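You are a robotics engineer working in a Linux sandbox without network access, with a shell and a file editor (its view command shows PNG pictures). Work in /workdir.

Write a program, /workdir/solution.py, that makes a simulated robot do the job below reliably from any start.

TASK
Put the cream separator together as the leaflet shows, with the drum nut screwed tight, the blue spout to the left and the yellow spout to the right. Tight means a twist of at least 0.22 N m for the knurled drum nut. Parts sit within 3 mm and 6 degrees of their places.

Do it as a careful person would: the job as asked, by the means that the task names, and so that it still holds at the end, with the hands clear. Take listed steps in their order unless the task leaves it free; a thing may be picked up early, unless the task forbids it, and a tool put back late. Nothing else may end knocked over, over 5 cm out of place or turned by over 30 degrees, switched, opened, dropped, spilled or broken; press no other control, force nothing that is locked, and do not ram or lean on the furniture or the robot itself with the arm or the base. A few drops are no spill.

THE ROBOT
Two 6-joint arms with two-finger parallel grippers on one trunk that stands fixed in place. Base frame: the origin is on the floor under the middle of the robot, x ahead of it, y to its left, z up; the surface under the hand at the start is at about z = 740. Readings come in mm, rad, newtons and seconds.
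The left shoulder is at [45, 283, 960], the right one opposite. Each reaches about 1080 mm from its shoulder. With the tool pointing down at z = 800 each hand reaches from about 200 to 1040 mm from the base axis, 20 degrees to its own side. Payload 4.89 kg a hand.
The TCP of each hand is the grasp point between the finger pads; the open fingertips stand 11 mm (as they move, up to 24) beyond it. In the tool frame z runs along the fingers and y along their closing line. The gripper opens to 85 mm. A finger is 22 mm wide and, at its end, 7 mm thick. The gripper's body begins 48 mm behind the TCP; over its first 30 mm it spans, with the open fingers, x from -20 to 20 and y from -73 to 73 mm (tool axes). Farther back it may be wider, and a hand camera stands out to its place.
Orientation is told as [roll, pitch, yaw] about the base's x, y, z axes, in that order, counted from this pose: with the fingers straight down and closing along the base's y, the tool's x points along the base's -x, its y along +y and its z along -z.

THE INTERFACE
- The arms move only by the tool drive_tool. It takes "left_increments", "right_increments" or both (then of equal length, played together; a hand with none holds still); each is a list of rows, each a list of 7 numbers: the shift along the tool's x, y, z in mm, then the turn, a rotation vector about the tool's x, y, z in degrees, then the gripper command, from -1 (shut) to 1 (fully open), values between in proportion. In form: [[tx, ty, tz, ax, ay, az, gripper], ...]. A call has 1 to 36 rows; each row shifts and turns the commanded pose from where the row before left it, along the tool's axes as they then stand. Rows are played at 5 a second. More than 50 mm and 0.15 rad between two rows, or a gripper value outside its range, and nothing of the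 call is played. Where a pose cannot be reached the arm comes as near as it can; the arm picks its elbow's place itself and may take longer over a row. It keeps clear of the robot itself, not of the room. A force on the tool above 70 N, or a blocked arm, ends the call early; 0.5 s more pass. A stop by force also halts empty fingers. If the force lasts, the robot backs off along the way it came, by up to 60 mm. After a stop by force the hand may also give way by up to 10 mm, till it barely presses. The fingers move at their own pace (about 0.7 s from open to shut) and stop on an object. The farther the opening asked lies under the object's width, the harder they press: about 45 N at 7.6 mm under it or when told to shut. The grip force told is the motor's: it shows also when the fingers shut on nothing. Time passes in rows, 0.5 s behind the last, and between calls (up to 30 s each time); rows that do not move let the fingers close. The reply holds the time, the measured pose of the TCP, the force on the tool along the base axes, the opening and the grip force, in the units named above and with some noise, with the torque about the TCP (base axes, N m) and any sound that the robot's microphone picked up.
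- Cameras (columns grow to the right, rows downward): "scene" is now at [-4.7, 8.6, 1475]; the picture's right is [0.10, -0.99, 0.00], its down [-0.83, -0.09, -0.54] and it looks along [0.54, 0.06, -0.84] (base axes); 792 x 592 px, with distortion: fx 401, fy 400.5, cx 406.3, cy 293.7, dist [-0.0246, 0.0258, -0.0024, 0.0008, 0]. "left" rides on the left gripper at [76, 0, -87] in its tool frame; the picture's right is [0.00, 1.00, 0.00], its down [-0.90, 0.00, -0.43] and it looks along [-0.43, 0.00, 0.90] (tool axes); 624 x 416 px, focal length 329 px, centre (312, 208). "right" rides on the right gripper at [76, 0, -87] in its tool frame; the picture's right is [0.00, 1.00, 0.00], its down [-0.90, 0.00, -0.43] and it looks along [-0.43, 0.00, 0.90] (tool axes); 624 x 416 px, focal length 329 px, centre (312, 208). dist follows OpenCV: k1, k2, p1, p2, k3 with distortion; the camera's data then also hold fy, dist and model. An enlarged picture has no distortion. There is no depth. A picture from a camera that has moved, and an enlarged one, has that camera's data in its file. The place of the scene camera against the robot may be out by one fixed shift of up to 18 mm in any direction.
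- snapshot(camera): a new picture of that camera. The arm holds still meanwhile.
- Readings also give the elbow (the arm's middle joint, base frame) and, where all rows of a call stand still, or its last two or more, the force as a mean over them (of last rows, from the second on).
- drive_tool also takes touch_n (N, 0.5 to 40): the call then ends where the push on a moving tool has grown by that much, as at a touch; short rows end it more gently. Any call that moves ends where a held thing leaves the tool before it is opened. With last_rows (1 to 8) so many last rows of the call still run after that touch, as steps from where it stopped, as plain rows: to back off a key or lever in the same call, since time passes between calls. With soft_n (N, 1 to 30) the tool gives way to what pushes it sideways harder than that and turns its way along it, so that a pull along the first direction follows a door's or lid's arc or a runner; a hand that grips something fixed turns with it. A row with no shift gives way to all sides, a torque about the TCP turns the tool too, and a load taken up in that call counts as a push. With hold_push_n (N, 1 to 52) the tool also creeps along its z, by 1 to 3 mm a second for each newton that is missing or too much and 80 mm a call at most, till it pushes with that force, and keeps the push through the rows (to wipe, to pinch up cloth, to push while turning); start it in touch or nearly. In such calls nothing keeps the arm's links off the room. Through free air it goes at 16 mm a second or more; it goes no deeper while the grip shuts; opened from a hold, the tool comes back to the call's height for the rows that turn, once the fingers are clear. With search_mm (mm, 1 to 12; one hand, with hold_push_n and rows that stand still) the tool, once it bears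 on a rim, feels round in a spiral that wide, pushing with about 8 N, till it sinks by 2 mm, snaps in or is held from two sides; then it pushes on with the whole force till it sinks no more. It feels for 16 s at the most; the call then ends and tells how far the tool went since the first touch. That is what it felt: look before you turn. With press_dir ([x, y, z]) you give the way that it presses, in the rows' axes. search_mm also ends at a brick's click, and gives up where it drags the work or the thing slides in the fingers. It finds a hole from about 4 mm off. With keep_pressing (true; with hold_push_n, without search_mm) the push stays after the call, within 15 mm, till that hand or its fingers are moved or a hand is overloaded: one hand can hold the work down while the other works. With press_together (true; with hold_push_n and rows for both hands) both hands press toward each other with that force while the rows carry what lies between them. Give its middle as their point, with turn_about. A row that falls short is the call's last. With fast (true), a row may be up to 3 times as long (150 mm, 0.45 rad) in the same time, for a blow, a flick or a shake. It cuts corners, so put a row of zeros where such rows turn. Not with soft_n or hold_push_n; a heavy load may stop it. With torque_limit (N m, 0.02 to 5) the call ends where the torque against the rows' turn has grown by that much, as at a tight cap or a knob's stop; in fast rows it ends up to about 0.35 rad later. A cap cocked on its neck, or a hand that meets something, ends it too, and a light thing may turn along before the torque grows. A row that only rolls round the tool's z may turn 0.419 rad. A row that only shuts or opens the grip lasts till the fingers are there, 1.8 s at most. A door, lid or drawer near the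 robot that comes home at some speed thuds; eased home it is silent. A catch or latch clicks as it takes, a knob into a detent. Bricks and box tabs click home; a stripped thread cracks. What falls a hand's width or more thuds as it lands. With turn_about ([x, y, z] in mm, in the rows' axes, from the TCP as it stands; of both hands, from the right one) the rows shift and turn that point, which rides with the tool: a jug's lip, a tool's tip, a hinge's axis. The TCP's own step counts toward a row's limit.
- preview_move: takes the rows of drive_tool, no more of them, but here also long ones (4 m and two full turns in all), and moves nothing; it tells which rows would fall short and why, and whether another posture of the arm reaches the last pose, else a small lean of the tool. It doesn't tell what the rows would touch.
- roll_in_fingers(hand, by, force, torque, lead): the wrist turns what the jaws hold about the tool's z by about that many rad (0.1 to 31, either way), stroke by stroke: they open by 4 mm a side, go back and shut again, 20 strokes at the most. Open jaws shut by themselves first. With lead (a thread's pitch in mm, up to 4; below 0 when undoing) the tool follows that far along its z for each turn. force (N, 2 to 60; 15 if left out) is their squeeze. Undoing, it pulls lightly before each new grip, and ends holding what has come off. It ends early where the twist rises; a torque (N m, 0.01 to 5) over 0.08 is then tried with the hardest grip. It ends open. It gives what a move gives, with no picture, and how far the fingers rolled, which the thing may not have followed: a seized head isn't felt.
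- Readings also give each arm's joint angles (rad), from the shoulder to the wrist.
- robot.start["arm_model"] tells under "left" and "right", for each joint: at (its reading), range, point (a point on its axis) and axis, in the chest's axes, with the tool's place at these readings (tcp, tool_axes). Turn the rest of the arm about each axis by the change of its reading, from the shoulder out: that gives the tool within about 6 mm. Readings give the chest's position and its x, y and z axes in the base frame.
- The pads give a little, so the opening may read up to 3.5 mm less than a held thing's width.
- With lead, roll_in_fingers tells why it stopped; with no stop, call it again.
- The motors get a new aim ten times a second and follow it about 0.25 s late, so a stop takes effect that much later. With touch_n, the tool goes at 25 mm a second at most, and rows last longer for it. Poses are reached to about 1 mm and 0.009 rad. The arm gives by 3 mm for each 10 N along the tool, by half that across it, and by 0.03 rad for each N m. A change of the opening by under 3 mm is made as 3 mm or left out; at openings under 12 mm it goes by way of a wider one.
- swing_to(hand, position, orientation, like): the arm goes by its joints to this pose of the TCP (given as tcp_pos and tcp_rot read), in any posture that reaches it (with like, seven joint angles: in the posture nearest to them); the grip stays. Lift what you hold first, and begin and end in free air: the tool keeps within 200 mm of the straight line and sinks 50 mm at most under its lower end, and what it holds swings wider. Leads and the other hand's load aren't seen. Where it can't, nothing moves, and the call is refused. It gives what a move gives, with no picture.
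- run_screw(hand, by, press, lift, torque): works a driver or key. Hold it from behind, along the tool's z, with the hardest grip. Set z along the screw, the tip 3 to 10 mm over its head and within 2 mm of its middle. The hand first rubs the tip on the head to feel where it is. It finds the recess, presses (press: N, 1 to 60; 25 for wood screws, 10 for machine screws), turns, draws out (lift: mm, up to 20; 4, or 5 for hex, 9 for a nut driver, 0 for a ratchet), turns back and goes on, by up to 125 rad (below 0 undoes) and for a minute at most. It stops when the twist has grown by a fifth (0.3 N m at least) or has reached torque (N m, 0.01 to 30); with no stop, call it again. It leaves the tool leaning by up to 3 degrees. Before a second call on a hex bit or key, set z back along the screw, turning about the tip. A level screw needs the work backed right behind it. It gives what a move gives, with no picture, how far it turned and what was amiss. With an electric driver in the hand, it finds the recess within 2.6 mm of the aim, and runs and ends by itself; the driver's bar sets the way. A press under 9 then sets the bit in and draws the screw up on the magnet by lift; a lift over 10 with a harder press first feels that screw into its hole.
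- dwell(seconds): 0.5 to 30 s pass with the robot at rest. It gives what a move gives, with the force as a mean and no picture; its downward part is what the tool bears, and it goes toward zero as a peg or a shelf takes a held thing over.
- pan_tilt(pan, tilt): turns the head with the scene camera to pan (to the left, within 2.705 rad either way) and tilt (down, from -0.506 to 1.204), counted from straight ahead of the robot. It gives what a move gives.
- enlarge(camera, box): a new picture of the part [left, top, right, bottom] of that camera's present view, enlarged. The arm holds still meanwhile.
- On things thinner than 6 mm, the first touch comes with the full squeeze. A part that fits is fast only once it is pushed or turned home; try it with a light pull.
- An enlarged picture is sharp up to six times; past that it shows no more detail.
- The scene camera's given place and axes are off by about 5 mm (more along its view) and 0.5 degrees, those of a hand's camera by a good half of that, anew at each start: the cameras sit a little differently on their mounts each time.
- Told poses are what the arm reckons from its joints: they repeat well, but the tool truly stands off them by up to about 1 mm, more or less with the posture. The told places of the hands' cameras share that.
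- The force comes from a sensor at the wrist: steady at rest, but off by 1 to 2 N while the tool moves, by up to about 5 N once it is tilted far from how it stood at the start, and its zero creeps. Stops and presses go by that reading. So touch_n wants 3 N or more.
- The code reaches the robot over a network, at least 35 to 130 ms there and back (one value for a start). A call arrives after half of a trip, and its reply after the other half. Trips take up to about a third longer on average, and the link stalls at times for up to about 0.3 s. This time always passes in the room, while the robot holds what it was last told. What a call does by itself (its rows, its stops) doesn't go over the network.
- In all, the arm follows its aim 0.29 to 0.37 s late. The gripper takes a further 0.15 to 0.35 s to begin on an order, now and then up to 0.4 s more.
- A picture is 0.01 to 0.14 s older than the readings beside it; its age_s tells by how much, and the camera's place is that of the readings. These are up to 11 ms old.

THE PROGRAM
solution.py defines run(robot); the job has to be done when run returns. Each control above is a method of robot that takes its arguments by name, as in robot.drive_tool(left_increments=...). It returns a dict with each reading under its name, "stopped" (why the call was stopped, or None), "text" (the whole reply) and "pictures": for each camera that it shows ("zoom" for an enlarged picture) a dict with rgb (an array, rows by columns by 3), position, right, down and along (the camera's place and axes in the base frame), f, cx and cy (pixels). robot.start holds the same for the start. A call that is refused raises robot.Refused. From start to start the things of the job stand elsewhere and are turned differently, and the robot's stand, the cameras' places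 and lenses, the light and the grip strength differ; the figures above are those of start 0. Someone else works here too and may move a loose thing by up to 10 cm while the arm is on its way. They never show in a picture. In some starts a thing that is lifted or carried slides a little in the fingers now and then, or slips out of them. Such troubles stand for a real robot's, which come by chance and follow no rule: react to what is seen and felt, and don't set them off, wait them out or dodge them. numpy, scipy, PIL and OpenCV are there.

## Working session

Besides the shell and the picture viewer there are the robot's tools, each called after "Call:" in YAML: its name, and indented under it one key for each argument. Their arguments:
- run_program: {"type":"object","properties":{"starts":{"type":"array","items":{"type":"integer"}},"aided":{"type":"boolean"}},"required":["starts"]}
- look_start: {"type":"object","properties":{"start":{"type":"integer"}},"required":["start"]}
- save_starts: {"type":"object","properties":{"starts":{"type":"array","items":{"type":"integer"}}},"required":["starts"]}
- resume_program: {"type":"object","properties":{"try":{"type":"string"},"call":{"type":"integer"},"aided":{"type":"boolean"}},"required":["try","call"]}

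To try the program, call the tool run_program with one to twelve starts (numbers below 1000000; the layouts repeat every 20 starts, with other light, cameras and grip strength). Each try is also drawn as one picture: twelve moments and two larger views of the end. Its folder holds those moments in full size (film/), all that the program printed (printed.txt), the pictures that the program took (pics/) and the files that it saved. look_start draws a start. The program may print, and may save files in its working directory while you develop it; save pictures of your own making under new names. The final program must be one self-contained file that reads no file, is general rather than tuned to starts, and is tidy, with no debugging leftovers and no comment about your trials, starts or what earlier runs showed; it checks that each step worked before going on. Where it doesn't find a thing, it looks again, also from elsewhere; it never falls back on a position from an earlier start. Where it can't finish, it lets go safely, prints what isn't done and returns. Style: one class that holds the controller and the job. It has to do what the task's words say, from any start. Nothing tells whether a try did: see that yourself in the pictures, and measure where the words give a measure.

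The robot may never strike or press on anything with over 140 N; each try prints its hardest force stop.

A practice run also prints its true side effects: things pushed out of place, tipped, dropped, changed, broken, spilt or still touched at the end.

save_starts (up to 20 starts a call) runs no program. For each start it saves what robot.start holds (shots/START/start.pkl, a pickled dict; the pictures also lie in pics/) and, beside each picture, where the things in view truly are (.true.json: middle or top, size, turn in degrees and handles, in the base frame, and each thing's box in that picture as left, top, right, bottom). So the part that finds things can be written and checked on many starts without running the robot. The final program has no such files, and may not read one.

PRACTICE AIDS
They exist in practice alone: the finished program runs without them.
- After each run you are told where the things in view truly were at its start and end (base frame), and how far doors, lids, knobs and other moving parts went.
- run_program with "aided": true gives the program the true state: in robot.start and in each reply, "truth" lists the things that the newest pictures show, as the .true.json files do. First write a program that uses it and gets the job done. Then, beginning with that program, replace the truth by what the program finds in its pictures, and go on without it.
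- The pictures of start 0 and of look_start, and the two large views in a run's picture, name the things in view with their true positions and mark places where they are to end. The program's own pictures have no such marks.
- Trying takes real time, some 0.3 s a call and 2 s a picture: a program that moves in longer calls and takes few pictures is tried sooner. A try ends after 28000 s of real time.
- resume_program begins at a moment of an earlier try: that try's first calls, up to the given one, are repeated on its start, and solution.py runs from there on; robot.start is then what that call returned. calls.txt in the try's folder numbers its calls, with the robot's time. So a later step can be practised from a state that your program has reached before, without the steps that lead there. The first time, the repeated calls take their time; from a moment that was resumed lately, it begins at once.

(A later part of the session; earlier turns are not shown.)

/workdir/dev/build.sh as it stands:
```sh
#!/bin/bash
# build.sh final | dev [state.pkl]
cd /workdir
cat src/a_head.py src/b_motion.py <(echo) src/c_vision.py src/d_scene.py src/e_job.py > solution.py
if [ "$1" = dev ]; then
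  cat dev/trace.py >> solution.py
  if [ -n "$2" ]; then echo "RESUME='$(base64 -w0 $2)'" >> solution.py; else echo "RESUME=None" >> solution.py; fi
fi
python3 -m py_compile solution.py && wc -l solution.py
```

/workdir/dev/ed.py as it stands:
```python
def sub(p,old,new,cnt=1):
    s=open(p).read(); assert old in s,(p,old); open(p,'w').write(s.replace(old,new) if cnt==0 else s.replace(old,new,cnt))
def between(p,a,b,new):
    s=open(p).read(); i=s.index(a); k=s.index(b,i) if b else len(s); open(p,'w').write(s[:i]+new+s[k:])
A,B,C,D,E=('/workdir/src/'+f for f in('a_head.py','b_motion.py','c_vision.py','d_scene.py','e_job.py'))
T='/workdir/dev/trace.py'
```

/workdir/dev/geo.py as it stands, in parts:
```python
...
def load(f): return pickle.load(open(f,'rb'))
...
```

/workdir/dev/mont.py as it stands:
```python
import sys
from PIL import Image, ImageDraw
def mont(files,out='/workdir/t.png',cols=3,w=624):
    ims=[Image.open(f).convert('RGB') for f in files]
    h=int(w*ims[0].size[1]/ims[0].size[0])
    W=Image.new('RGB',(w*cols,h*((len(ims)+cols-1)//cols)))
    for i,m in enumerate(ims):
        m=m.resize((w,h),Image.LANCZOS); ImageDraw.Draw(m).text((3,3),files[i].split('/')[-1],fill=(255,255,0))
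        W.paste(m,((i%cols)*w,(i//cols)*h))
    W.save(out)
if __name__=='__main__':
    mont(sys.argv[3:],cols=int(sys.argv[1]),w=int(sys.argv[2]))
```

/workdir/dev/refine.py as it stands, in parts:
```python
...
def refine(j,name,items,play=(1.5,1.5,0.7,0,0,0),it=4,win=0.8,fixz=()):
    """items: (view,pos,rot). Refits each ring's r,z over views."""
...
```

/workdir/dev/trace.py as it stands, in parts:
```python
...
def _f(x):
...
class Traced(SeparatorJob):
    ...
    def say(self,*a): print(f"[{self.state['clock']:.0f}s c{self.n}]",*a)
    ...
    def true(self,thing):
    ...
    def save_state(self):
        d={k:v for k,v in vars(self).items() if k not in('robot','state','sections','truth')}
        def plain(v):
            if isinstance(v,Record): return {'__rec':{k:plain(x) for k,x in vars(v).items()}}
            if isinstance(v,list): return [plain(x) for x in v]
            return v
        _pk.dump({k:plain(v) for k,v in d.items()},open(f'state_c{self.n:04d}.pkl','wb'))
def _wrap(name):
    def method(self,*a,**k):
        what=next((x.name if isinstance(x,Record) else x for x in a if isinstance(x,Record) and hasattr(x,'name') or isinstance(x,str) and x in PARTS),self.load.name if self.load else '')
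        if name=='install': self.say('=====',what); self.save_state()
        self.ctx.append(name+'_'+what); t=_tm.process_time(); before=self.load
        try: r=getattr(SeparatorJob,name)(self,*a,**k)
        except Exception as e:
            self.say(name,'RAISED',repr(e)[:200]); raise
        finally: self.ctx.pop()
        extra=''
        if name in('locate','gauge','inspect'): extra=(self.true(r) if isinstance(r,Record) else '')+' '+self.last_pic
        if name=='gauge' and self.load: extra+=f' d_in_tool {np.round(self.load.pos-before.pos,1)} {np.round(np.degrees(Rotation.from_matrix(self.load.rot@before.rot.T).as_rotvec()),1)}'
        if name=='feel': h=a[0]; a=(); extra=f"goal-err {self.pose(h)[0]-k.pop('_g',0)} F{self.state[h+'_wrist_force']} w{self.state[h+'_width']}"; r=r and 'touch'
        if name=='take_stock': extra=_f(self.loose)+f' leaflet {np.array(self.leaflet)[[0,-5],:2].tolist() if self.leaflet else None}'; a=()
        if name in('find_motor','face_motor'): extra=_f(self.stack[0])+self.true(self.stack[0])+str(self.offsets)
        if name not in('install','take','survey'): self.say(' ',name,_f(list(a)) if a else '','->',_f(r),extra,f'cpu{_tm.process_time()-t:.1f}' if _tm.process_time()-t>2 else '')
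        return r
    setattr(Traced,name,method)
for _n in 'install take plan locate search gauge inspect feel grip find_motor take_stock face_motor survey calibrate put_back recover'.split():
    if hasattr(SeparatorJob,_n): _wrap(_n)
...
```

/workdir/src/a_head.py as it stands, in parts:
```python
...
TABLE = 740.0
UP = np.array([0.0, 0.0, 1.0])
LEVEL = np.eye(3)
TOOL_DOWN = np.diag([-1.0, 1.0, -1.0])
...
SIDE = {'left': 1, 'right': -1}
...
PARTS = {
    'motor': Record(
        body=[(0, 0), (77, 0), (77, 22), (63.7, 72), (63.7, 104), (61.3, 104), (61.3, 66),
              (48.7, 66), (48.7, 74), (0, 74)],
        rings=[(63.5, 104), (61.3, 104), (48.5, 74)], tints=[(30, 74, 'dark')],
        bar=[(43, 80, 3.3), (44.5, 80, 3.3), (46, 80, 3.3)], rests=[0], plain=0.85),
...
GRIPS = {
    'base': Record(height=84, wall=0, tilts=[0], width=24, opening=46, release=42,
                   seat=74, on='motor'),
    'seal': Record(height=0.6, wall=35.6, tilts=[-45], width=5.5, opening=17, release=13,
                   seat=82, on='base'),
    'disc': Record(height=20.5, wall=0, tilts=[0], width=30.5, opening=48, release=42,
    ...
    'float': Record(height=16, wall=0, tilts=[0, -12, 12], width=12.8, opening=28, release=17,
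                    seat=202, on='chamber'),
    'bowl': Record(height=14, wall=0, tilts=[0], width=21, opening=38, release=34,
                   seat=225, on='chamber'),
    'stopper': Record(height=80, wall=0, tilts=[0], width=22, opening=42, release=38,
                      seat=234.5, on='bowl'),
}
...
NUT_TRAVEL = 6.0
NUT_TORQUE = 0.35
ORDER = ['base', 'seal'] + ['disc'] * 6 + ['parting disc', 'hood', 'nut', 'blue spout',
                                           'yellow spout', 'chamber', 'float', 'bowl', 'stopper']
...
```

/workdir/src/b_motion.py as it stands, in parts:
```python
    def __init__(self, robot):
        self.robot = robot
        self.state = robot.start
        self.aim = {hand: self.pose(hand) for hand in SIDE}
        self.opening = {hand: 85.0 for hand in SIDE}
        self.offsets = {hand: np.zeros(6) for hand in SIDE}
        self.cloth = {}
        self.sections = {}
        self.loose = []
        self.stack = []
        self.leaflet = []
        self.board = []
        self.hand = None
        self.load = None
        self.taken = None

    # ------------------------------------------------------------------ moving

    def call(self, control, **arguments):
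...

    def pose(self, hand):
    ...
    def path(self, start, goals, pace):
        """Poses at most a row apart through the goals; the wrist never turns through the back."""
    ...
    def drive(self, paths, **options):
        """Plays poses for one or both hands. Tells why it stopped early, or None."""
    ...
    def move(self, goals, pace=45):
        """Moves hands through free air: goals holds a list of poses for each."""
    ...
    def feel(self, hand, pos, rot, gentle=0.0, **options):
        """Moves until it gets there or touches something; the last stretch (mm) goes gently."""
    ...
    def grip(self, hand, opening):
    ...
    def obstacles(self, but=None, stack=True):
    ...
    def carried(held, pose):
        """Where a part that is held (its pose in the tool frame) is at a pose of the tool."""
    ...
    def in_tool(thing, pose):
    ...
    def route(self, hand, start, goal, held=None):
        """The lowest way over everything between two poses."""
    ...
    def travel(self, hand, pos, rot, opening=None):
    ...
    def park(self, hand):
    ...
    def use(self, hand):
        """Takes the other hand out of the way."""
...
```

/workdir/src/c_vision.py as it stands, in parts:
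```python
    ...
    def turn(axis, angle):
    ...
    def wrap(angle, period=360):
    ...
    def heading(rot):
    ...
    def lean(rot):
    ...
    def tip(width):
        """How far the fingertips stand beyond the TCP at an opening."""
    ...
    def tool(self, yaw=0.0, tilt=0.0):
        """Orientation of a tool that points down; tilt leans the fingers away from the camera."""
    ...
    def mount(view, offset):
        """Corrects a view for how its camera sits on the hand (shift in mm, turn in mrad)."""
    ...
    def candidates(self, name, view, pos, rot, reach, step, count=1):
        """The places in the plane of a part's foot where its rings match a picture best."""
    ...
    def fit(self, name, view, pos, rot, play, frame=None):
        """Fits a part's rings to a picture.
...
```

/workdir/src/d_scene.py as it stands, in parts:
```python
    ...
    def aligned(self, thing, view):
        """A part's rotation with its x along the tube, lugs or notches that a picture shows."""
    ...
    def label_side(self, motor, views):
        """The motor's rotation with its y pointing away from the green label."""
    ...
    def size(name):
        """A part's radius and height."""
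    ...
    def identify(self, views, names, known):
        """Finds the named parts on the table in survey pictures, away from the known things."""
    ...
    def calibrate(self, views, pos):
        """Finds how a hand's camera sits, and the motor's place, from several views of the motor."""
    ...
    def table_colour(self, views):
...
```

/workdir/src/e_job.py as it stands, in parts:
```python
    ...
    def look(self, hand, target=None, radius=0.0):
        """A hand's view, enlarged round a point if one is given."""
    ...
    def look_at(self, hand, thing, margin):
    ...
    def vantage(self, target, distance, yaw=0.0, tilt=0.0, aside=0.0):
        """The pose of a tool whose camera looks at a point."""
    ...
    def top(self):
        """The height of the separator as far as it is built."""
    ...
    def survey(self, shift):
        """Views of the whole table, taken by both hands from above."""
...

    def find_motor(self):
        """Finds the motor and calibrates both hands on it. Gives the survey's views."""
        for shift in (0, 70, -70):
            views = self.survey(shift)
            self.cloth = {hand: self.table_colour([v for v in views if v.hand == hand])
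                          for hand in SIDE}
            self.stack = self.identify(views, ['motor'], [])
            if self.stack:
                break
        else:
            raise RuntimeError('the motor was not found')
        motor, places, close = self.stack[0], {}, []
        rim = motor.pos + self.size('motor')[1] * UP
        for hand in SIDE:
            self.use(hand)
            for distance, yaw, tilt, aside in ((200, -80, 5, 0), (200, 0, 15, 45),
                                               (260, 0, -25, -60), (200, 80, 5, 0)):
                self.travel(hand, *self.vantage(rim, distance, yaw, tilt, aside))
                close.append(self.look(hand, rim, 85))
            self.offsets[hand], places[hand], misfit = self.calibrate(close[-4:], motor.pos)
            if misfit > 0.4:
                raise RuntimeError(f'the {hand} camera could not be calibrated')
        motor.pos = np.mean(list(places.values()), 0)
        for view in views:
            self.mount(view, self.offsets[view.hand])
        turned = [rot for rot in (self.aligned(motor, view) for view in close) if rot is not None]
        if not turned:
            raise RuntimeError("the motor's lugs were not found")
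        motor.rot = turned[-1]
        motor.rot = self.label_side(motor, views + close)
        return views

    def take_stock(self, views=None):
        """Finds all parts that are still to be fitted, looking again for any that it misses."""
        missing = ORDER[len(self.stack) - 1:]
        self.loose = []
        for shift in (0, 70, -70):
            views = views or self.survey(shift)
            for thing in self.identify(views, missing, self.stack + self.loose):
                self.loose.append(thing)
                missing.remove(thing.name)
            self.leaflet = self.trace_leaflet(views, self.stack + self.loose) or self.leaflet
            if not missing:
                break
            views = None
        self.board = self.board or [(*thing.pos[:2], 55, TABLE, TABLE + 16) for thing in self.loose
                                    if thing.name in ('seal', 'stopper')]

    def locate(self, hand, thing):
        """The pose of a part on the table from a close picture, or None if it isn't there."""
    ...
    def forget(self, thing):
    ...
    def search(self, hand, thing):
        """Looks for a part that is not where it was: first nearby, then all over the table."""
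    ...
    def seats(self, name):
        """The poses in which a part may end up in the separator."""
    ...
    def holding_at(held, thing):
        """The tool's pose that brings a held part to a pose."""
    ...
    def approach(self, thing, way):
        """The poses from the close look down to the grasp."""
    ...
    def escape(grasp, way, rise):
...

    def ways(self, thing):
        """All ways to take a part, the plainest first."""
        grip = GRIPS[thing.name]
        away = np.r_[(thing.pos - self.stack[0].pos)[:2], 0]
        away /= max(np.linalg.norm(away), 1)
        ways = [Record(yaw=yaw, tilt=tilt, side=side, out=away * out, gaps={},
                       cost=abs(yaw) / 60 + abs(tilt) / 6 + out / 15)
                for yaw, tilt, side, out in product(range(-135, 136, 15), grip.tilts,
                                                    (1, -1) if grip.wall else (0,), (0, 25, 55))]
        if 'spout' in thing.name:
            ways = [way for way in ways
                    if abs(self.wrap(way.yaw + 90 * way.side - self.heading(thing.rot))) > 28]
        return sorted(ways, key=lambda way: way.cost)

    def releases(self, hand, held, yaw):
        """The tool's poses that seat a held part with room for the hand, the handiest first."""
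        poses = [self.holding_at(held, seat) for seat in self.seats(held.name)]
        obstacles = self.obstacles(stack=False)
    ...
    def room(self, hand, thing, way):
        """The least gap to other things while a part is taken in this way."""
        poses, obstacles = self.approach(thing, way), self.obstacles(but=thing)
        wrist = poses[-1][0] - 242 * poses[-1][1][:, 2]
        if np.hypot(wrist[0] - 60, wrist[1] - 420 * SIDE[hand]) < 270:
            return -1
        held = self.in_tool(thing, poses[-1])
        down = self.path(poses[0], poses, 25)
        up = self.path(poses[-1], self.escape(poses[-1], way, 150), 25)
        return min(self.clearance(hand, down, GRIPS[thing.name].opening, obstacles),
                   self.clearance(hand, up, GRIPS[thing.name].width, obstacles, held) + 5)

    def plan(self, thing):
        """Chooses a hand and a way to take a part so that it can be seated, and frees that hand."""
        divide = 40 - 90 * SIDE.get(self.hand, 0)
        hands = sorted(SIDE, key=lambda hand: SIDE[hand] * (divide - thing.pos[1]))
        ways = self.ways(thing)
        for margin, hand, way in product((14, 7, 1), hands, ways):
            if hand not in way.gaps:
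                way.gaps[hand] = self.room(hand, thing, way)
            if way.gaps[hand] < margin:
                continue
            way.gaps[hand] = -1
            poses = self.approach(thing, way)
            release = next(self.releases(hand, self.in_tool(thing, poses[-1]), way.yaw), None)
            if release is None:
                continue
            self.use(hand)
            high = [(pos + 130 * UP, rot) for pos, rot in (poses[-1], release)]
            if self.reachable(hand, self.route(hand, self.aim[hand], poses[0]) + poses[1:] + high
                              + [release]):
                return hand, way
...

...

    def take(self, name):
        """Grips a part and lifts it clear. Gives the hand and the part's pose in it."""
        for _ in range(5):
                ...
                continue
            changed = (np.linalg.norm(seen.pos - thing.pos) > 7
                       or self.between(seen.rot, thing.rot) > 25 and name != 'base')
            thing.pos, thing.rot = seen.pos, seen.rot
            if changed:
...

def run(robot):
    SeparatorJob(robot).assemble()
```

Call:
resume_program:
  try: "015_start0"
  call: 193
  aided: true

```text
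start 0: the program ran to its end; ended at 339 s after 0 calls; force stops 0; side effects: none; picture: runs/016_start0/film.png
truly, at the start (base frame, mm): separator motor middle [470.0, 100.0, 792.0], turned -90.0 degrees; drum base middle [295.0, -92.0, 799.0], turned -84.0 degrees; rubber seal middle [273.0, 176.0, 759.0], turned -95.0 degrees; cone disc middle [456.0, -133.0, 753.0], turned -81.0 degrees; cone disc middle [608.0, -107.0, 753.0], turned 73.0 degrees; cone disc middle [472.0, -225.0, 753.0], turned -77.0 degrees; cone disc middle [559.0, -359.0, 753.0], turned -50.0 degrees; cone disc middle [611.0, 94.0, 753.0], turned 35.0 degrees; cone disc middle [612.0, -256.0, 753.0], turned 150.0 degrees; parting disc middle [516.0, -473.0, 755.0], turned -49.0 degrees; drum hood middle [443.0, -322.0, 786.0], turned -89.0 degrees; skim milk spout middle [310.0, 429.0, 777.0], turned 93.0 degrees; cream spout middle [299.0, -271.0, 763.0], turned -87.0 degrees; float chamber middle [584.0, 266.0, 771.0], turned -5.0 degrees; float middle [427.0, 423.0, 752.0], turned -173.0 degrees; milk bowl middle [596.0, 506.0, 781.0], turned 113.0 degrees
truly, at the end (base frame, mm): separator motor middle [470.0, 100.0, 792.0], turned -90.0 degrees; drum base middle [470.0, 99.0, 873.0], turned -90.0 degrees; rubber seal middle [471.0, 99.0, 825.0], turned -109.0 degrees; cone disc middle [470.0, 99.0, 864.0], turned 73.0 degrees; cone disc middle [470.0, 99.0, 880.0], turned 35.0 degrees; drum hood middle [470.0, 100.0, 874.0], turned -89.0 degrees; skim milk spout middle [310.0, 429.0, 777.0], turned 93.0 degrees; cream spout middle [299.0, -271.0, 763.0], turned -87.0 degrees; float chamber middle [584.0, 266.0, 771.0], turned -5.0 degrees; float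 middle [427.0, 423.0, 752.0], turned -173.0 degrees; milk bowl middle [596.0, 506.0, 781.0], turned 113.0 degrees; milk stopper middle [280.0, 263.0, 796.0], turned -95.0 degrees; knurled drum nut middle [331.0, 57.0, 747.0], turned -14.0 degrees; drying board middle [275.0, 208.0, 751.0], turned -95.0 degrees; leaflet middle [778.0, -71.0, 873.0], turned -91.0 degrees
[339s c193] ===== nut
Traceback (most recent call last):
  File "solution.py", line 1184, in run
    job.assemble()
    ~~~~~~~~~~~~^^
  File "solution.py", line 1080, in assemble
    self.install(ORDER[len(self.stack) - 1])
    ~~~~~~~~~~~~^^^^^^^^^^^^^^^^^^^^^^^^^^^^
  File "solution.py", line 1144, in method
    if name=='install': self.say('=====',what); self.save_state()
                                                ~~~~~~~~~~~~~~~^^
  File "solution.py", line 1140, in save_state
    _pk.dump({k:plain(v) for k,v in d.items()},open(f'state_c{self.n:04d}.pkl','wb'))
    ~~~~~~~~^^^^^^^^^^^^^^^^^^^^^^^^^^^^^^^^^^^^^^^^^^^^^^^^^^^^^^^^^^^^^^^^^^^^^^^^^
AttributeError: Can't get local object 'run.<locals>.<lambda>'
[339s c193] end
```

```bash
cd /workdir; sed -i "s/if k not in('robot','state','sections','truth')}/if k not in('robot','state','sections','truth') and not callable(v)}/" dev/trace.py; dev/build.sh dev runs/015_start0/state_c0193.pkl
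```

```text
1187 solution.py
```

Call:
resume_program:
  try: "015_start0"
  call: 193
  aided: true

```text
start 0: the program ran to its end; ended at 634 s after 112 calls; force stops 0; side effects: none; picture: runs/017_start0/film.png
truly, at the start (base frame, mm): separator motor middle [470.0, 100.0, 792.0], turned -90.0 degrees; drum base middle [295.0, -92.0, 799.0], turned -84.0 degrees; rubber seal middle [273.0, 176.0, 759.0], turned -95.0 degrees; cone disc middle [456.0, -133.0, 753.0], turned -81.0 degrees; cone disc middle [608.0, -107.0, 753.0], turned 73.0 degrees; cone disc middle [472.0, -225.0, 753.0], turned -77.0 degrees; cone disc middle [559.0, -359.0, 753.0], turned -50.0 degrees; cone disc middle [611.0, 94.0, 753.0], turned 35.0 degrees; cone disc middle [612.0, -256.0, 753.0], turned 150.0 degrees; parting disc middle [516.0, -473.0, 755.0], turned -49.0 degrees; drum hood middle [443.0, -322.0, 786.0], turned -89.0 degrees; skim milk spout middle [310.0, 429.0, 777.0], turned 93.0 degrees; cream spout middle [299.0, -271.0, 763.0], turned -87.0 degrees; float chamber middle [584.0, 266.0, 771.0], turned -5.0 degrees; float middle [427.0, 423.0, 752.0], turned -173.0 degrees; milk bowl middle [596.0, 506.0, 781.0], turned 113.0 degrees
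truly, at the end (base frame, mm): separator motor middle [470.0, 100.0, 792.0], turned -90.0 degrees; drum base middle [470.0, 99.0, 873.0], turned -89.0 degrees; rubber seal middle [470.0, 99.0, 825.0], turned -108.0 degrees; drum hood middle [471.0, 99.0, 874.0], turned -90.0 degrees; skim milk spout middle [470.0, 128.0, 875.0], turned 91.0 degrees; cream spout middle [311.0, -322.0, 763.0], turned -87.0 degrees; float chamber middle [469.0, 99.0, 937.0], turned -5.0 degrees; float middle [470.0, 99.0, 949.0], turned -176.0 degrees; milk bowl middle [470.0, 99.0, 1001.0], turned 108.0 degrees; milk stopper middle [470.0, 99.0, 1019.0], turned -97.0 degrees; knurled drum nut middle [470.0, 99.0, 927.0], turned -13.0 degrees; drying board middle [275.0, 208.0, 751.0], turned -95.0 degrees
s goal [-0.1 -0.2 -0.2] F[-0.5, 0.5, -0.8] w28.5
[560s c265]   grip [left, 0] -> 12.80  
[566s c268]   gauge [left] -> <float [469.5  99.3 988. ] h0.1 l0.0 m0.90> | true-est [-0.5 -0.3  1. ] yaw-173.0 tilt0 v060_gauge_float d_in_tool [0.  0.3 1. ] [ 0. -0. -0.] 
[571s c270]   feel free at [469.8  98.7 980. ] vs goal [-0.2  0.1  0.7] F[0.2, 0.2, -0.3] w12.8
[572s c271]   grip [left, 17] -> 16.80  
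[576s c274]   inspect [left, <float [470.  99. 942.] h0.0 l0.0>] -> <float [469.3  99.5 939.3] h-0.0 l1.5 m0.48> | true-est [ 1.  -0.4 -2.2] yaw-176.0 tilt0 v061_inspect_float 
[576s c274] ===== bowl
[576s c275]   plan [<bowl [597.2 506.1 740. ] h0.0 l0.0 m1.20>] -> [left, <way yaw0 t0 s0 out0>]  
[579s c277]   locate [left, <bowl [597.2 506.1 740. ] h0.0 l0.0 m1.20>] -> <bowl [596.5 506.1 740.5] h0.0 l0.0 m1.03> | true-est [-0.5 -0.1 -0.5] yaw113.0 tilt0 v062_locate_bowl 
[586s c279]   feel free at [597.2 506.1 778.9] vs goal [0.7 0.  0.1] F[-0.7, -0.1, -0.2] w37.5
[587s c280]   grip [left, 0] -> 20.80  
[594s c283]   gauge [left] -> <bowl [468.1  99.3 985.4] h0.1 l0.4 m0.94> | true-est [ 0.  -0.6  0.6] yaw109.0 tilt0 v063_gauge_bowl d_in_tool [0.6 0.3 1.6] [ 0.3 -0.3  0. ] 
[598s c285]   feel free at [ 471.5   98.8 1000.7] vs goal [ 0.1  0.3 -0.3] F[-0.4, 0.1, -2.0] w20.8
[599s c286]   grip [left, 34] -> 34.50  
[604s c289]   inspect [left, <bowl [470.  99. 965.] h0.0 l0.0>] -> <bowl [470.3  98.9 960.4] h-0.0 l0.1 m0.95> | true-est [-0.3  0.1 -0.4] yaw108.0 tilt0 v064_inspect_bowl 
[604s c289] ===== stopper
[604s c290]   plan [<stopper [280.3 263.6 746. ] h0.0 l0.0 m1.11>] -> [left, <way yaw0 t0 s0 out0>]  
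[607s c292]   locate [left, <stopper [280.3 263.6 746. ] h0.0 l0.0 m1.11>] -> <stopper [280.  263.  745.5] h0.0 l0.0 m1.15> | true-est [-0.  -0.   0.5] yaw-95.0 tilt0 v065_locate_stopper 
[611s c294]   feel free at [280.4 263.5 850.1] vs goal [0.4 0.5 0.4] F[-0.8, 0.0, -0.3] w41.5
[613s c295]   grip [left, 0] -> 22.00  
[620s c298]   gauge [left] -> <stopper [ 472.    99.  1060.6] h0.0 l0.0 m1.08> | true-est [-0.  -1.   2.4] yaw-95.0 tilt0 v066_gauge_stopper d_in_tool [-0.5  0.3  1.8] [-0. -0.  0.] 
[626s c300]   feel free at [ 470.8   98.7 1076.8] vs goal [ 0.6  0.5 -0.2] F[-0.4, 0.0, 0.1] w22.0
[628s c301]   grip [left, 38] -> 38.50  
[631s c304]   inspect [left, <stopper [470.3  98.9 974.5] h0.0 l0.0>] -> <stopper [471. 100. 968.] h-0.0 l0.7 m1.29> | true-est [-0.6 -0.6  1.1] yaw-97.0 tilt0 v067_inspect_stopper 
The separator is assembled.
[634s c305] end
```

```bash
cd /workdir/runs/017_start0; cut -c1-250 printed.txt | head -48; ls *.png | tr '\n' ' '; python3 ../../dev/mont.py 4 470 v049*.png v050*.png v051*.png v052*.png v053*.png v054*.png v055*.png v057*.png v058*.png v061*.png v064*.png v067*.png
```

```text
[339s c193] ===== nut
[339s c194]   plan [<nut [331.3  56.6 740. ] h0.0 l0.0 m1.13>] -> [right, <way yaw-15 t0 s0 out0>]  
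[341s c196]   locate [right, <nut [331.3  56.6 740. ] h0.0 l0.0 m1.13>] -> <nut [331.7  57.2 740. ] h0.0 l0.0 m0.97> | true-est [-0.7 -0.2  0. ] yaw-14.0 tilt0 v047_locate_nut 
[345s c198]   feel free at [331.9  57.5 764.8] vs goal [ 0.2  0.3 -0.2] F[-0.4, 0.1, 0.3] w54.0
[348s c199]   grip [right, 0] -> 38.00  
[352s c202]   gauge [right] -> <nut [470.3  99.2 948.3] h15.1 l0.0 m0.77> | true-est [-0.3 -1.2  0.7] yaw1.0 tilt0 v048_gauge_nut d_in_tool [0.4 0.6 0.9] [-0.  0. -0.] 
[356s c204]   feel touch at [471.5  99.5 950.9] vs goal [0.1 0.9 9.2] F[-0.7, 0.1, 0.8] w38.0
[398s c205]    roll 9.006 5 [470.9 100.  948.8]
[444s c206]    roll 9.006 5 [470.2  99.2 947.5]
[460s c207]    STOP the twist at the wrist rose to the torque asked for
[460s c207]    roll 1.379 3 [470.3  99.4 947. ]
[461s c208]   grip [right, 54] -> 53.50  
[464s c211]   inspect [right, <nut [470.9  99.1 920. ] h0.0 l0.0>] -> <nut [470.7  99.9 919.5] h0.0 l0.3 m0.78> | true-est [-0.7 -0.9  0.5] yaw-13.0 tilt0 v049_inspect_nut 
[464s c211] ===== blue spout
[468s c213]   plan [<blue spout [311.8 399.9 740. ] h93.2 l0.0 m1.32>] -> [left, <way yaw15 t0 s-1 out0>]  
[470s c215]   locate [left, <blue spout [311.8 399.9 740. ] h93.2 l0.0 m1.32>] -> <blue spout [311.8 399.4 739.5] h92.4 l0.0 m1.04> | true-est [-0.6  0.6  0.5] yaw93.0 tilt0 v050_locate_blue-spout 
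[475s c217]   feel free at [327.7 338.8 802.3] vs goal [-0.2 -0.2 -0.6] F[-0.3, 0.3, -0.5] w17.2
[476s c218]   grip [left, 0] -> 4.00  
[482s c221]   gauge [left] -> <blue spout [470.2  97.4 946.3] h90.4 l2.0 m1.01> | true-est [-0.6  0.4  1.7] yaw91.0 tilt2 v051_gauge_blue-spout d_in_tool [ 0.1 -2.2  2.8] [ 1.9 -0.1 -0.1] 
[490s c223]   feel free at [483.9  38.1 900. ] vs goal [ 0.  -0.9  2.4] F[-0.7, 0.3, 2.0] w4.0
[491s c224]   grip [left, 14] -> 14.00  
[494s c227]   inspect [left, <blue spout [470.2 100.1 838. ] h90.1 l0.0>] -> <blue spout [470.4  98.8 838.2] h90.7 l0.2 m0.86> | true-est [ 0.   0.1 -0.1] yaw91.0 tilt0 v052_inspect_blue-spout 
[494s c227] ===== yellow spout
[497s c229]   plan [<yellow spout [ 299.  -242.5  740. ] h-86.6 l0.0 m1.28>] -> [right, <way yaw0 t0 s1 out0>]  
[500s c231]   locate [right, <yellow spout [ 299.  -242.5  740. ] h-86.6 l0.0 m1.28>] -> <yellow spout [ 298.2 -241.7  740.4] h-86.7 l0.0 m1.10> | true-est [-0.9 -0.3 -0.4] yaw-87.0 tilt0 v053_locate_yellow-spout 
[505s c233]   feel free at [ 298.2 -179.4  783.8] vs goal [-0.  -0.2 -0. ] F[-0.1, -0.5, -0.3] w16.8
[506s c234]   grip [right, 0] -> 0.00  
[512s c237]   gauge [right] -> <yellow spout [468.6  98.8 949.5] h-90.7 l1.0 m0.14> | true-est [-156.8 -391.6 -209.3] yaw-87.0 tilt0 v054_gauge_yellow-spout d_in_tool [0. 0. 0.] [0. 0. 0.] 
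[518s c239]   feel free at [473.4 161.1 923.9] vs goal [-0.4 -0.   0.5] F[-0.3, -1.0, 0.2] w0.0
[520s c240]   grip [right, 14] -> 14.00  
[523s c243]   inspect [right, <yellow spout [470.4  98.8 884. ] h-89.9 l0.0>] -> <yellow spout [469.4  98.9 883.1] h64.9 l0.1 m0.26> | true-est [-170.7 -447.1 -143.2] yaw-87.0 tilt0 v055_inspect_yellow-spout 
[523s c243] ===== chamber
[527s c245]   plan [<chamber [584.4 264.7 740. ] h0.0 l0.0 m1.28>] -> [left, <way yaw0 t0 s0 out0>]  
[529s c247]   locate [left, <chamber [584.4 264.7 740. ] h0.0 l0.0 m1.28>] -> <chamber [584.3 265.6 739.6] h0.0 l0.0 m0.80> | true-est [-0.3  0.4  0.4] yaw-5.0 tilt0 v056_locate_chamber 
[534s c249]   feel free at [585.1 265.2 801.1] vs goal [ 0.8 -0.4 -0.1] F[-0.6, 0.2, -0.5] w74.5
[536s c250]   grip [left, 0] -> 57.50  
[542s c253]   gauge [left] -> <chamber [470.6  98.8 949.6] h0.2 l0.4 m0.94> | true-est [-0.4  0.1  1.4] yaw-5.0 tilt0 v057_gauge_chamber d_in_tool [0.  0.3 0.6] [ 0.3 -0.3  0. ] 
[546s c255]   feel free at [470.7  98.7 968.5] vs goal [0.2 0.2 0.2] F[-0.2, 0.4, -1.1] w57.5
[548s c256]   grip [left, 70] -> 70.80  
[551s c259]   inspect [left, <chamber [469.4  98.9 910. ] h0.0 l0.0>] -> <chamber [470.  99. 906.] h0.0 l0.6 m0.89> | true-est [-0.7 -0.1  0. ] yaw-5.0 tilt0 v058_inspect_chamber 
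[551s c259] ===== float
[551s c260]   plan [<float [427.3 422.4 740. ] h0.0 l0.0 m1.23>] -> [left, <way yaw0 t0 s0 out0>]  
[554s c262]   locate [left, <float [427.3 422.4 740. ] h0.0 l0.0 m1.23>] -> <float [426.6 423.7 740. ] h0.0 l0.0 m0.84> | true-est [ 0.4 -0.7 -0. ] yaw-173.0 tilt0 v059_locate_float 
[558s c264]   feel free at [426.5 423.5 780.3] vs goal [-0.1 -0.2 -0.2] F[-0.5, 0.5, -0.8] w28.5
[560s c265]   grip [left, 0] -> 12.80  
[566s c268]   gauge [left] -> <float [469.5  99.3 988. ] h0.1 l0.0 m0.90> | true-est [-0.5 -0.3  1. ] yaw-173.0 tilt0 v060_gauge_float d_in_tool [0.  0.3 1. ] [ 0. -0. -0.] 
[571s c270]   feel free at [469.8  98.7 980. ] vs goal [-0.2  0.1  0.7] F[0.2, 0.2, -0.3] w12.8
[572s c271]   grip [left, 17] -> 16.80  
film.png v047_locate_nut.png v048_gauge_nut.png v049_inspect_nut.png v050_locate_blue-spout.png v051_gauge_blue-spout.png v052_inspect_blue-spout.png v053_locate_yellow-spout.png v054_gauge_yellow-spout.png v055_inspect_yellow-spout.png v056_locate_chamber.png v057_gauge_chamber.png v058_inspect_chamber.png v059_locate_float.png v060_gauge_float.png v061_inspect_float.png v062_locate_bowl.png v063_gauge_bowl.png v064_inspect_bowl.png v065_locate_stopper.png v066_gauge_stopper.png v067_inspect_stopper.png 
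```

View /workdir/t.png

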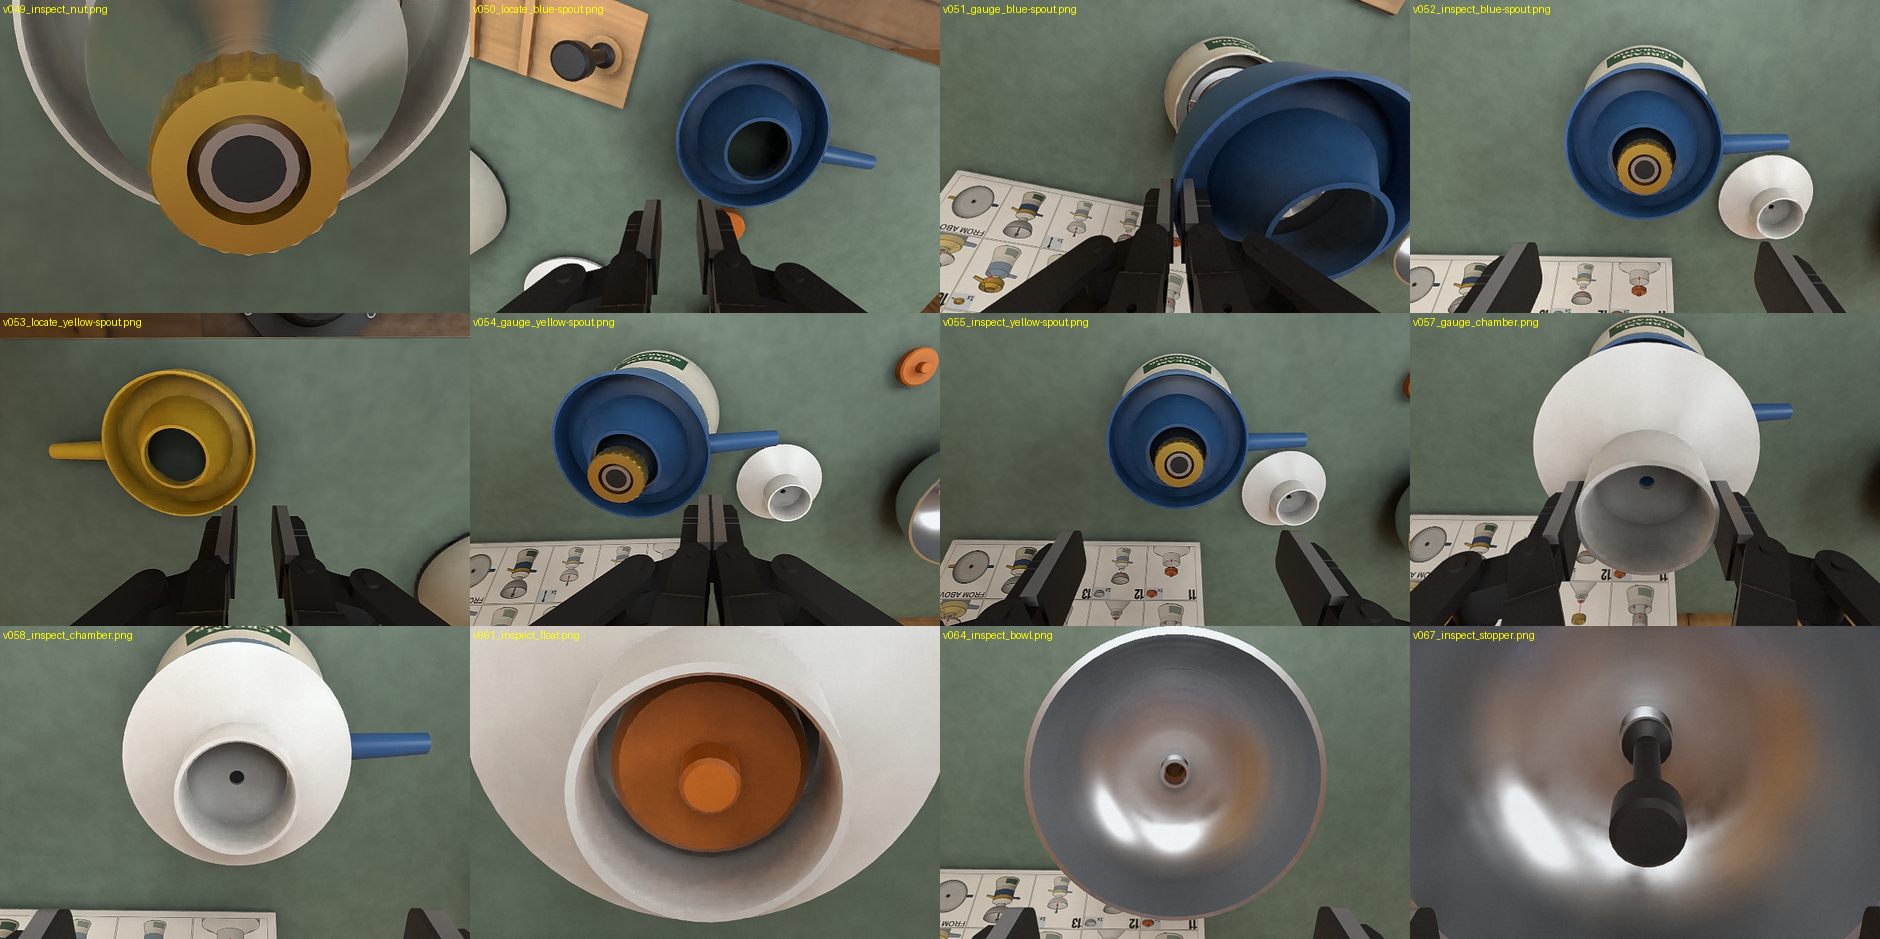

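```bash
cd /workdir
python3 - <<'E'
import sys; sys.path.insert(0,'dev')
from ed import *
sub(A,"seat=202, on","seat=201, on"); sub(A,"seat=225, on","seat=224, on"); sub(A,"seat=234.5, on","seat=233, on")
sub(B,"        self.taken = None\n","        self.taken = None\n        self.tight = False\n")
between(E,"    def find_motor","    def take_stock",'''    def find_motor(self):
        """Finds the motor and calibrates both hands on it. Gives the survey's views."""
        for shift in (0, 70, -70):
            views = self.survey(shift)
            self.cloth = {hand: self.table_colour([v for v in views if v.hand == hand])
                          for hand in SIDE}
            self.stack = self.identify(views, ['motor'], [])
            if not self.stack:
                continue
            motor, places, misfits, close = self.stack[0], [], [], []
            rim = motor.pos + self.size('motor')[1] * UP
            for hand in SIDE:
                self.use(hand)
                for distance, yaw, tilt, aside in ((200, -80, 5, 0), (200, 0, 15, 45),
                                                   (260, 0, -25, -60), (200, 80, 5, 0)):
                    self.travel(hand, *self.vantage(rim, distance, yaw, tilt, aside))
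                    close.append(self.look(hand, rim, 85))
                self.offsets[hand], place, misfit = self.calibrate(close[-4:], motor.pos)
                places.append(place)
                misfits.append(misfit)
            motor.pos = np.mean(places, 0)
            turned = [rot for rot in (self.aligned(motor, v) for v in close) if rot is not None]
            if turned and max(misfits) < 0.3 and np.linalg.norm(places[0] - places[1]) < 4:
                for view in views:
                    self.mount(view, self.offsets[view.hand])
                motor.rot = turned[-1]
                motor.rot = self.label_side(motor, views + close)
                return views
            self.offsets = {hand: np.zeros(6) for hand in SIDE}
        raise RuntimeError('the motor was not found')

    def measure_motor(self, facing):
        """Looks anew where the empty motor stands; facing is about where it should face."""
        hand, motor = self.hand, self.stack[0]
        for distance, reach in ((340, 125), (200, 12)):
            rim = motor.pos + self.size('motor')[1] * UP
            self.travel(hand, *self.vantage(rim, distance), 85)
            view = self.look(hand, rim, 75 + reach)
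            motor.pos = self.candidates('motor', view, motor.pos, LEVEL, reach, distance / 300)[0][1]
        seen = self.fit('motor', view, motor.pos, LEVEL, (2, 2, 0, 0, 0, 0))
        rot = self.aligned(seen, view)
        if rot is None or seen.match < 0.4:
            raise RuntimeError('the motor is lost')
        motor.pos = seen.pos
        motor.rot = self.turn('z', facing + self.wrap(self.heading(rot) - facing, 180))

''')
sub(E,'''            ways = [way for way in ways
                    if abs(self.wrap(way.yaw + 90 * way.side - self.heading(thing.rot))) > 28]
''','''            ways = [way for way in ways
                    if abs(self.wrap(way.yaw + 90 * way.side - self.heading(thing.rot))) > 28]
        if thing.name == 'seal' and self.inside(thing):
            # A seal that has caught on the base's step can be pinched only on its high side.
            for way in ways:
                way.cost -= 2 * (thing.rot.T @ self.tool(way.yaw))[2, 1] * -way.side * 100
''')
sub(E,"way.cost -= 2 * (thing.rot.T @ self.tool(way.yaw))[2, 1] * -way.side * 100","way.cost += 200 * way.side * thing.rot[:, 2] @ self.tool(way.yaw)[:, 1]")
sub(E,'''    def ways(self, thing):''','''    def inside(self, thing):
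        """Whether a part is in or on the separator."""
        return np.linalg.norm((thing.pos - self.stack[0].pos)[:2]) < 50

    def ways(self, thing):''')
sub(E,"poses, obstacles = self.approach(thing, way), self.obstacles(but=thing)","poses = self.approach(thing, way)\n        obstacles = self.obstacles(but=thing, stack=not self.inside(thing))")
between(E,"    def take(self, name)","def run(robot)",'''    def holds(self, hand, name):
        width = GRIPS[name].width
        return abs(self.state[hand + '_width'] - width) < min(3.5, width / 2)

    def take(self, name):
        """Picks a part up from the table."""
        for _ in range(6):
            things = [thing for thing in self.loose if thing.name == name]
            if not things:
                raise RuntimeError(f'the {name} was not found')
            thing = max(things, key=lambda thing: np.linalg.norm(thing.pos - self.stack[0].pos))
            way = self.reach_for(thing)
            seen = self.locate(self.hand, thing)
            if seen is None:
                self.search(self.hand, thing)
                continue
            changed = (np.linalg.norm(seen.pos - thing.pos) > 7
                       or self.between(seen.rot, thing.rot, 180 if name == 'base' else 360) > 100)
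            thing.pos, thing.rot = seen.pos, seen.rot
            if not changed and self.clasp(self.hand, thing, way):
                self.forget(thing)
                self.taken = thing, way
                self.move({self.hand: self.escape(self.aim[self.hand], way, 25)}, 15)
                return
        raise RuntimeError(f'the {name} could not be gripped')

    def reach_for(self, thing):
        """Brings a hand over a part. Gives the way in which it will take it."""
        hand, way = self.plan(thing)
        self.travel(hand, *self.approach(thing, way)[0], GRIPS[thing.name].opening)
        return way

    def clasp(self, hand, thing, way):
        """Goes down on a part and grips it; comes back up if it isn't between the fingers."""
        poses = self.approach(thing, way)
        pos, rot = poses[-1]
        self.move({hand: poses[1:3]}, 30)
        touched = self.feel(hand, pos, rot, gentle=6)
        if self.pose(hand)[0][2] < pos[2] + 2.5:
            if touched:
                self.move({hand: [(self.aim[hand][0] + 0.7 * UP, rot)]})
            held = self.in_tool(thing, self.pose(hand))
            if self.gauge(hand, held, (2, 2, 1, 0, 0, 0)).match > 0.35:
                self.grip(hand, 0)
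                if self.holds(hand, thing.name):
                    held.pos[1] = self.in_tool(thing, (pos, rot)).pos[1]
                    self.load = held
                    return True
                self.grip(hand, GRIPS[thing.name].opening)
        self.move({hand: poses[2::-1]}, 30)
        return False

    def gauge(self, hand, held, *plays):
        """A part's pose in the tool frame from a picture, by the first play that explains it."""
        view = self.look_at(hand, self.carried(held, self.pose(hand)), 8)
        thing = self.carried(held, view.tool)
        tips = view.tool[0] + self.tip(GRIPS[held.name].width) * view.tool[1][:, 2], view.tool[1]
        best = None
        for play in plays:
            seen = self.fit(held.name, view, thing.pos, thing.rot, play, tips)
            best = seen if best is None or seen.match > best.match + 0.08 else best
            if best.match > 0.7:
                break
        return Record(**vars(self.in_tool(best, view.tool)), match=best.match)

    def lower(self, hand):
        """Carries the held part over the separator and feels it down onto its seat."""
        name = self.load.name
        firm = (1.5, 1, 1.5, 2.5, 2.5, 2) if GRIPS[name].wall else (1, 0.6, 1, 0, 0, 0)
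        rise = self.top() + 16 - self.seats(name)[0].pos[2]
        release = next(self.releases(hand, self.load, self.yaw(self.aim[hand][1])), None)
        if release is None:
            raise RuntimeError(f'there is no room to seat the {name}')
        pos, rot = release
        self.move({hand: self.route(hand, self.aim[hand], (pos + rise * UP, rot), self.load)}, 35)
        for _ in range(3):
            held = self.gauge(hand, self.load, firm, np.add(firm, (2, 0, 3, 1, 4, 0)))
            if not self.holds(hand, name) or held.match < 0.3:
                raise RuntimeError(f'the {name} has slipped')
            self.load = held
            pos, rot = min((self.holding_at(held, seat) for seat in self.seats(name)),
                           key=lambda pose: abs(self.yaw(pose[1]) - self.yaw(rot)))
            self.move({hand: [(pos + (rise - 8) * UP, rot)]})
            # The palm meets the spindle before the lowest discs are down; they slide the rest.
            end = max(pos[2], self.top() - 48) if name == 'disc' else pos[2]
            touched = self.feel(hand, np.r_[pos[:2], end - 7], rot, gentle=16,
                                soft_n=2.5 + self.lean(rot @ TOOL_DOWN) / 8)
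            spare = {'seal': 7, 'nut': NUT_TRAVEL + 2}.get(name, 3)
            if not self.holds(hand, name) or touched and self.pose(hand)[0][2] < end + spare:
                return
            self.move({hand: [(pos + rise * UP, rot)]}, 15)
        raise RuntimeError(f'the {name} does not go onto its seat')

    def tighten(self, hand):
        """Screws the nut down until it resists with the torque asked."""
        for _ in range(4):
            stopped = self.call('roll_in_fingers', hand=hand, by=9.0, force=15, torque=NUT_TORQUE,
                                lead=2.0)['stopped']
            self.aim[hand] = self.pose(hand)
            if stopped:
                break
        self.tight = 'torque asked' in (stopped or '')

    def let_go(self, hand, name):
        """Opens the fingers and draws them straight up."""
        self.load = None
        self.grip(hand, GRIPS[name].release)
        pos, rot = self.aim[hand]
        height = max(self.top(), self.seats(name)[0].pos[2] + self.size(name)[1]) + 40
        rising = self.path(self.aim[hand], [(pos + 10 * UP, rot)], 5)
        self.move({hand: rising + [(np.r_[pos[:2], max(height, pos[2] + 20)], rot)]}, 25)

    def put_back(self, hand):
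        """Sets the held part down where it was taken from."""
        thing, way = self.taken
        poses = self.approach(thing, way)
        rot = poses[-1][1]
        pos = thing.pos - rot @ self.load.pos
        down = self.escape((pos + 6 * UP, rot), way, 25)[::-1]
        self.move({hand: self.route(hand, self.aim[hand], down[0], self.load) + down[1:]}, 25)
        self.feel(hand, pos - 6 * UP, rot, gentle=20)
        self.load = None
        self.grip(hand, GRIPS[thing.name].opening)
        self.move({hand: poses[2::-1]}, 20)

    def empty_hand(self):
        """Ends a grip safely, wherever it stands."""
        if self.load:
            hand, name = self.hand, self.load.name
            if self.holds(hand, name):
                try:
                    return self.put_back(hand)
                except RuntimeError:
                    if self.load and self.holds(hand, name):
                        pos, rot = self.aim[hand]
                        self.feel(hand, np.r_[pos[:2], TABLE], rot)
            self.let_go(hand, name)

    # ------------------------------------------------------------------ checking

    def inspect(self, hand, name, yaw):
        """A part's pose in the separator from a picture taken above it, and if it is seated."""
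        seat = self.seats(name)[0]
        radius, height = self.size(name)
        above = max(self.top(), seat.pos[2] + height) + 40 + 1.1 * radius
        self.travel(hand, np.r_[seat.pos[:2], above], self.tool(yaw), 85)
        view = self.look_at(hand, seat, 12)
        seen = self.fit(name, view, seat.pos, seat.rot, (1.5, 1.5, 1.5, 1.5, 1.5, 0))
        if seen.match < 0.5:
            astray = self.fit(name, view, seat.pos + 4 * UP, seat.rot, (4, 4, 5, 4, 4, 0))
            seen = astray if astray.match > seen.match + 0.1 else seen
        askew = 0
        if PARTS[name].bar:
            rot = self.aligned(seen, view)
            seen.rot = seen.rot if rot is None else rot
            askew = 90 if rot is None else self.between(rot, seat.rot, 180 if name == 'base' else 360)
        off = seen.pos - seat.pos
        seen.seated = (seen.match > 0.35 and np.hypot(*off[:2]) < (5 if name == 'float' else 2.7)
                       and abs(off[2]) < 2.7 and askew < 3.5 and (name != 'nut' or self.tight)
                       and self.lean(seen.rot) < (1.5 if name == 'seal' else 3.5))
        return seen

    def verify(self, name):
        """Looks for a part on its seat, also from other sides. Gives its best sighting."""
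        first = 0 if 'spout' in name else np.clip(self.yaw(self.aim[self.hand][1]), -45, 45)
        sightings = []
        for yaw in (first, first + 70, first - 70):
            sightings.append(self.inspect(self.hand, name, yaw))
            if sightings[-1].seated:
                break
        return max(sightings, key=lambda seen: (seen.seated, seen.match))

    # ------------------------------------------------------------------ the job

    def face_motor(self):
        """Turns the motor's label to the front, pushing its lugs round with open fingers."""
        hand, motor = self.hand, self.stack[0]
        for _ in range(5):
            facing = self.heading(motor.rot)
            angle = self.wrap(-90 - facing)
            if abs(angle) < 3.5:
                return
            sense = np.sign(angle)
            sweep = angle + 17 * sense
            first = self.wrap(facing + 90 - 35 * sense + sweep / 2, 180) - sweep / 2
            pos = motor.pos + (GRIPS['base'].seat + 0.7 + self.tip(73)) * UP
            self.travel(hand, pos + 50 * UP, self.tool(first), 73)
            self.feel(hand, pos, self.tool(first), gentle=8)
            view = self.look(hand)
            there = self.fit('motor', view, motor.pos, LEVEL, (1.5, 1.5, 1, 0, 0, 0)).match > 0.3
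            if there and self.pose(hand)[0][2] < pos[2] + 3:
                pos = np.r_[pos[:2], self.aim[hand][0][2]]
                yaws = np.r_[np.linspace(first, first + sweep, int(abs(sweep) / 5) + 2),
                             first + sweep - 5 * sense * np.arange(4)]
                self.drive({hand: [(pos, self.tool(yaw)) for yaw in yaws]})
                facing += angle
            self.move({hand: [(pos + 50 * UP, self.aim[hand][1])]}, 20)
            self.measure_motor(facing)
        raise RuntimeError('the motor could not be turned to the front')

    def fetch(self, name, astray):
        """Takes a part from the table, or from the separator if it sits astray there."""
        if astray is None:
            return self.take(name)
        way = self.reach_for(astray)
        if not self.clasp(self.hand, astray, way):
            raise RuntimeError(f'the {name} could not be gripped again')
        if name == 'nut':
            self.call('roll_in_fingers', hand=self.hand, by=-25.0, force=15, lead=-2.0)
            self.aim[self.hand] = self.pose(self.hand)
            if not self.holds(self.hand, name):
                raise RuntimeError('the nut does not come off')

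    def install(self, name):
        """Fits a part and checks it; what went wrong is put right and tried again."""
        astray = None
        for _ in range(5):
            try:
                self.fetch(name, astray)
                self.lower(self.hand)
                if name == 'nut':
                    self.tighten(self.hand)
                self.let_go(self.hand, name)
            except RuntimeError as error:
                print(f'Trouble with the {name}: {error}')
                self.empty_hand()
            seen = self.verify(name)
            if seen.seated:
                seen.pos[2] = self.seats(name)[0].pos[2]
                self.stack.append(seen)
                return
            astray = seen if seen.match > 0.45 else None
            if astray is None:
                if name == 'base':
                    self.measure_motor(self.heading(self.stack[0].rot))
                    self.face_motor()
                self.take_stock()
        raise RuntimeError(f'the {name} could not be fitted')

    def assemble(self):
        try:
            self.take_stock(self.find_motor())
            self.face_motor()
            while len(self.stack) <= len(ORDER):
                self.install(ORDER[len(self.stack) - 1])
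            print('The separator is assembled.')
        except (RuntimeError, self.robot.Refused) as error:
            print(f'Stopped: {error}. Not fitted: {", ".join(ORDER[max(len(self.stack) - 1, 0):])}.')
        try:
            self.empty_hand()
            for hand in SIDE:
                self.park(hand)
        except (RuntimeError, self.robot.Refused) as error:
            print(f'The hands could not be drawn back: {error}.')


''')
sub(E,'''            changed = (np.linalg.norm(seen.pos - thing.pos) > 7
                       or self.between(seen.rot, thing.rot, 180 if name == 'base' else 360) > 100)
''','''            changed = np.linalg.norm(seen.pos - thing.pos) > 7
''')
sub(T,'''        if name in('locate','gauge','inspect'): extra=(self.true(r) if isinstance(r,Record) else '')+' '+self.last_pic
        if name=='gauge' and self.load: extra+=f' d_in_tool {np.round(self.load.pos-before.pos,1)} {np.round(np.degrees(Rotation.from_matrix(self.load.rot@before.rot.T).as_rotvec()),1)}'
''','''        if name in('locate','inspect'): extra=(self.true(r) if isinstance(r,Record) else '')+' '+self.last_pic+(' NOTSEATED' if name=='inspect' and not r.seated else '')
        if name=='gauge':
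            before=a[1]; extra=f'm{r.match:.2f} d_in_tool {np.round(r.pos-before.pos,1)} {np.round(np.degrees(Rotation.from_matrix(r.rot@before.rot.T).as_rotvec()),1)} '+self.true(self.carried(r,self.pose(a[0])))+' '+self.last_pic
            self.say('  gauge',extra); return r
        if name in('locate','plan','search'): a=a[:1] if name=='locate' else ()
''')
sub(T,"calibrate put_back recover'","calibrate put_back measure_motor'")
sub(T,"if name in('find_motor','face_motor')","if name in('find_motor','face_motor','measure_motor')")
sub(T,"extra=_f(self.loose)+f' leaflet","extra=' '.join(f'{t.name[:4]}({t.pos[0]:.0f},{t.pos[1]:.0f}){t.match:.2f}' for t in self.loose)+f' leaflet")
sub(T,"self.true(self.stack[0])+str(self.offsets)","self.true(self.stack[0])")
E
dev/build.sh dev
```

```text
1290 solution.py
```

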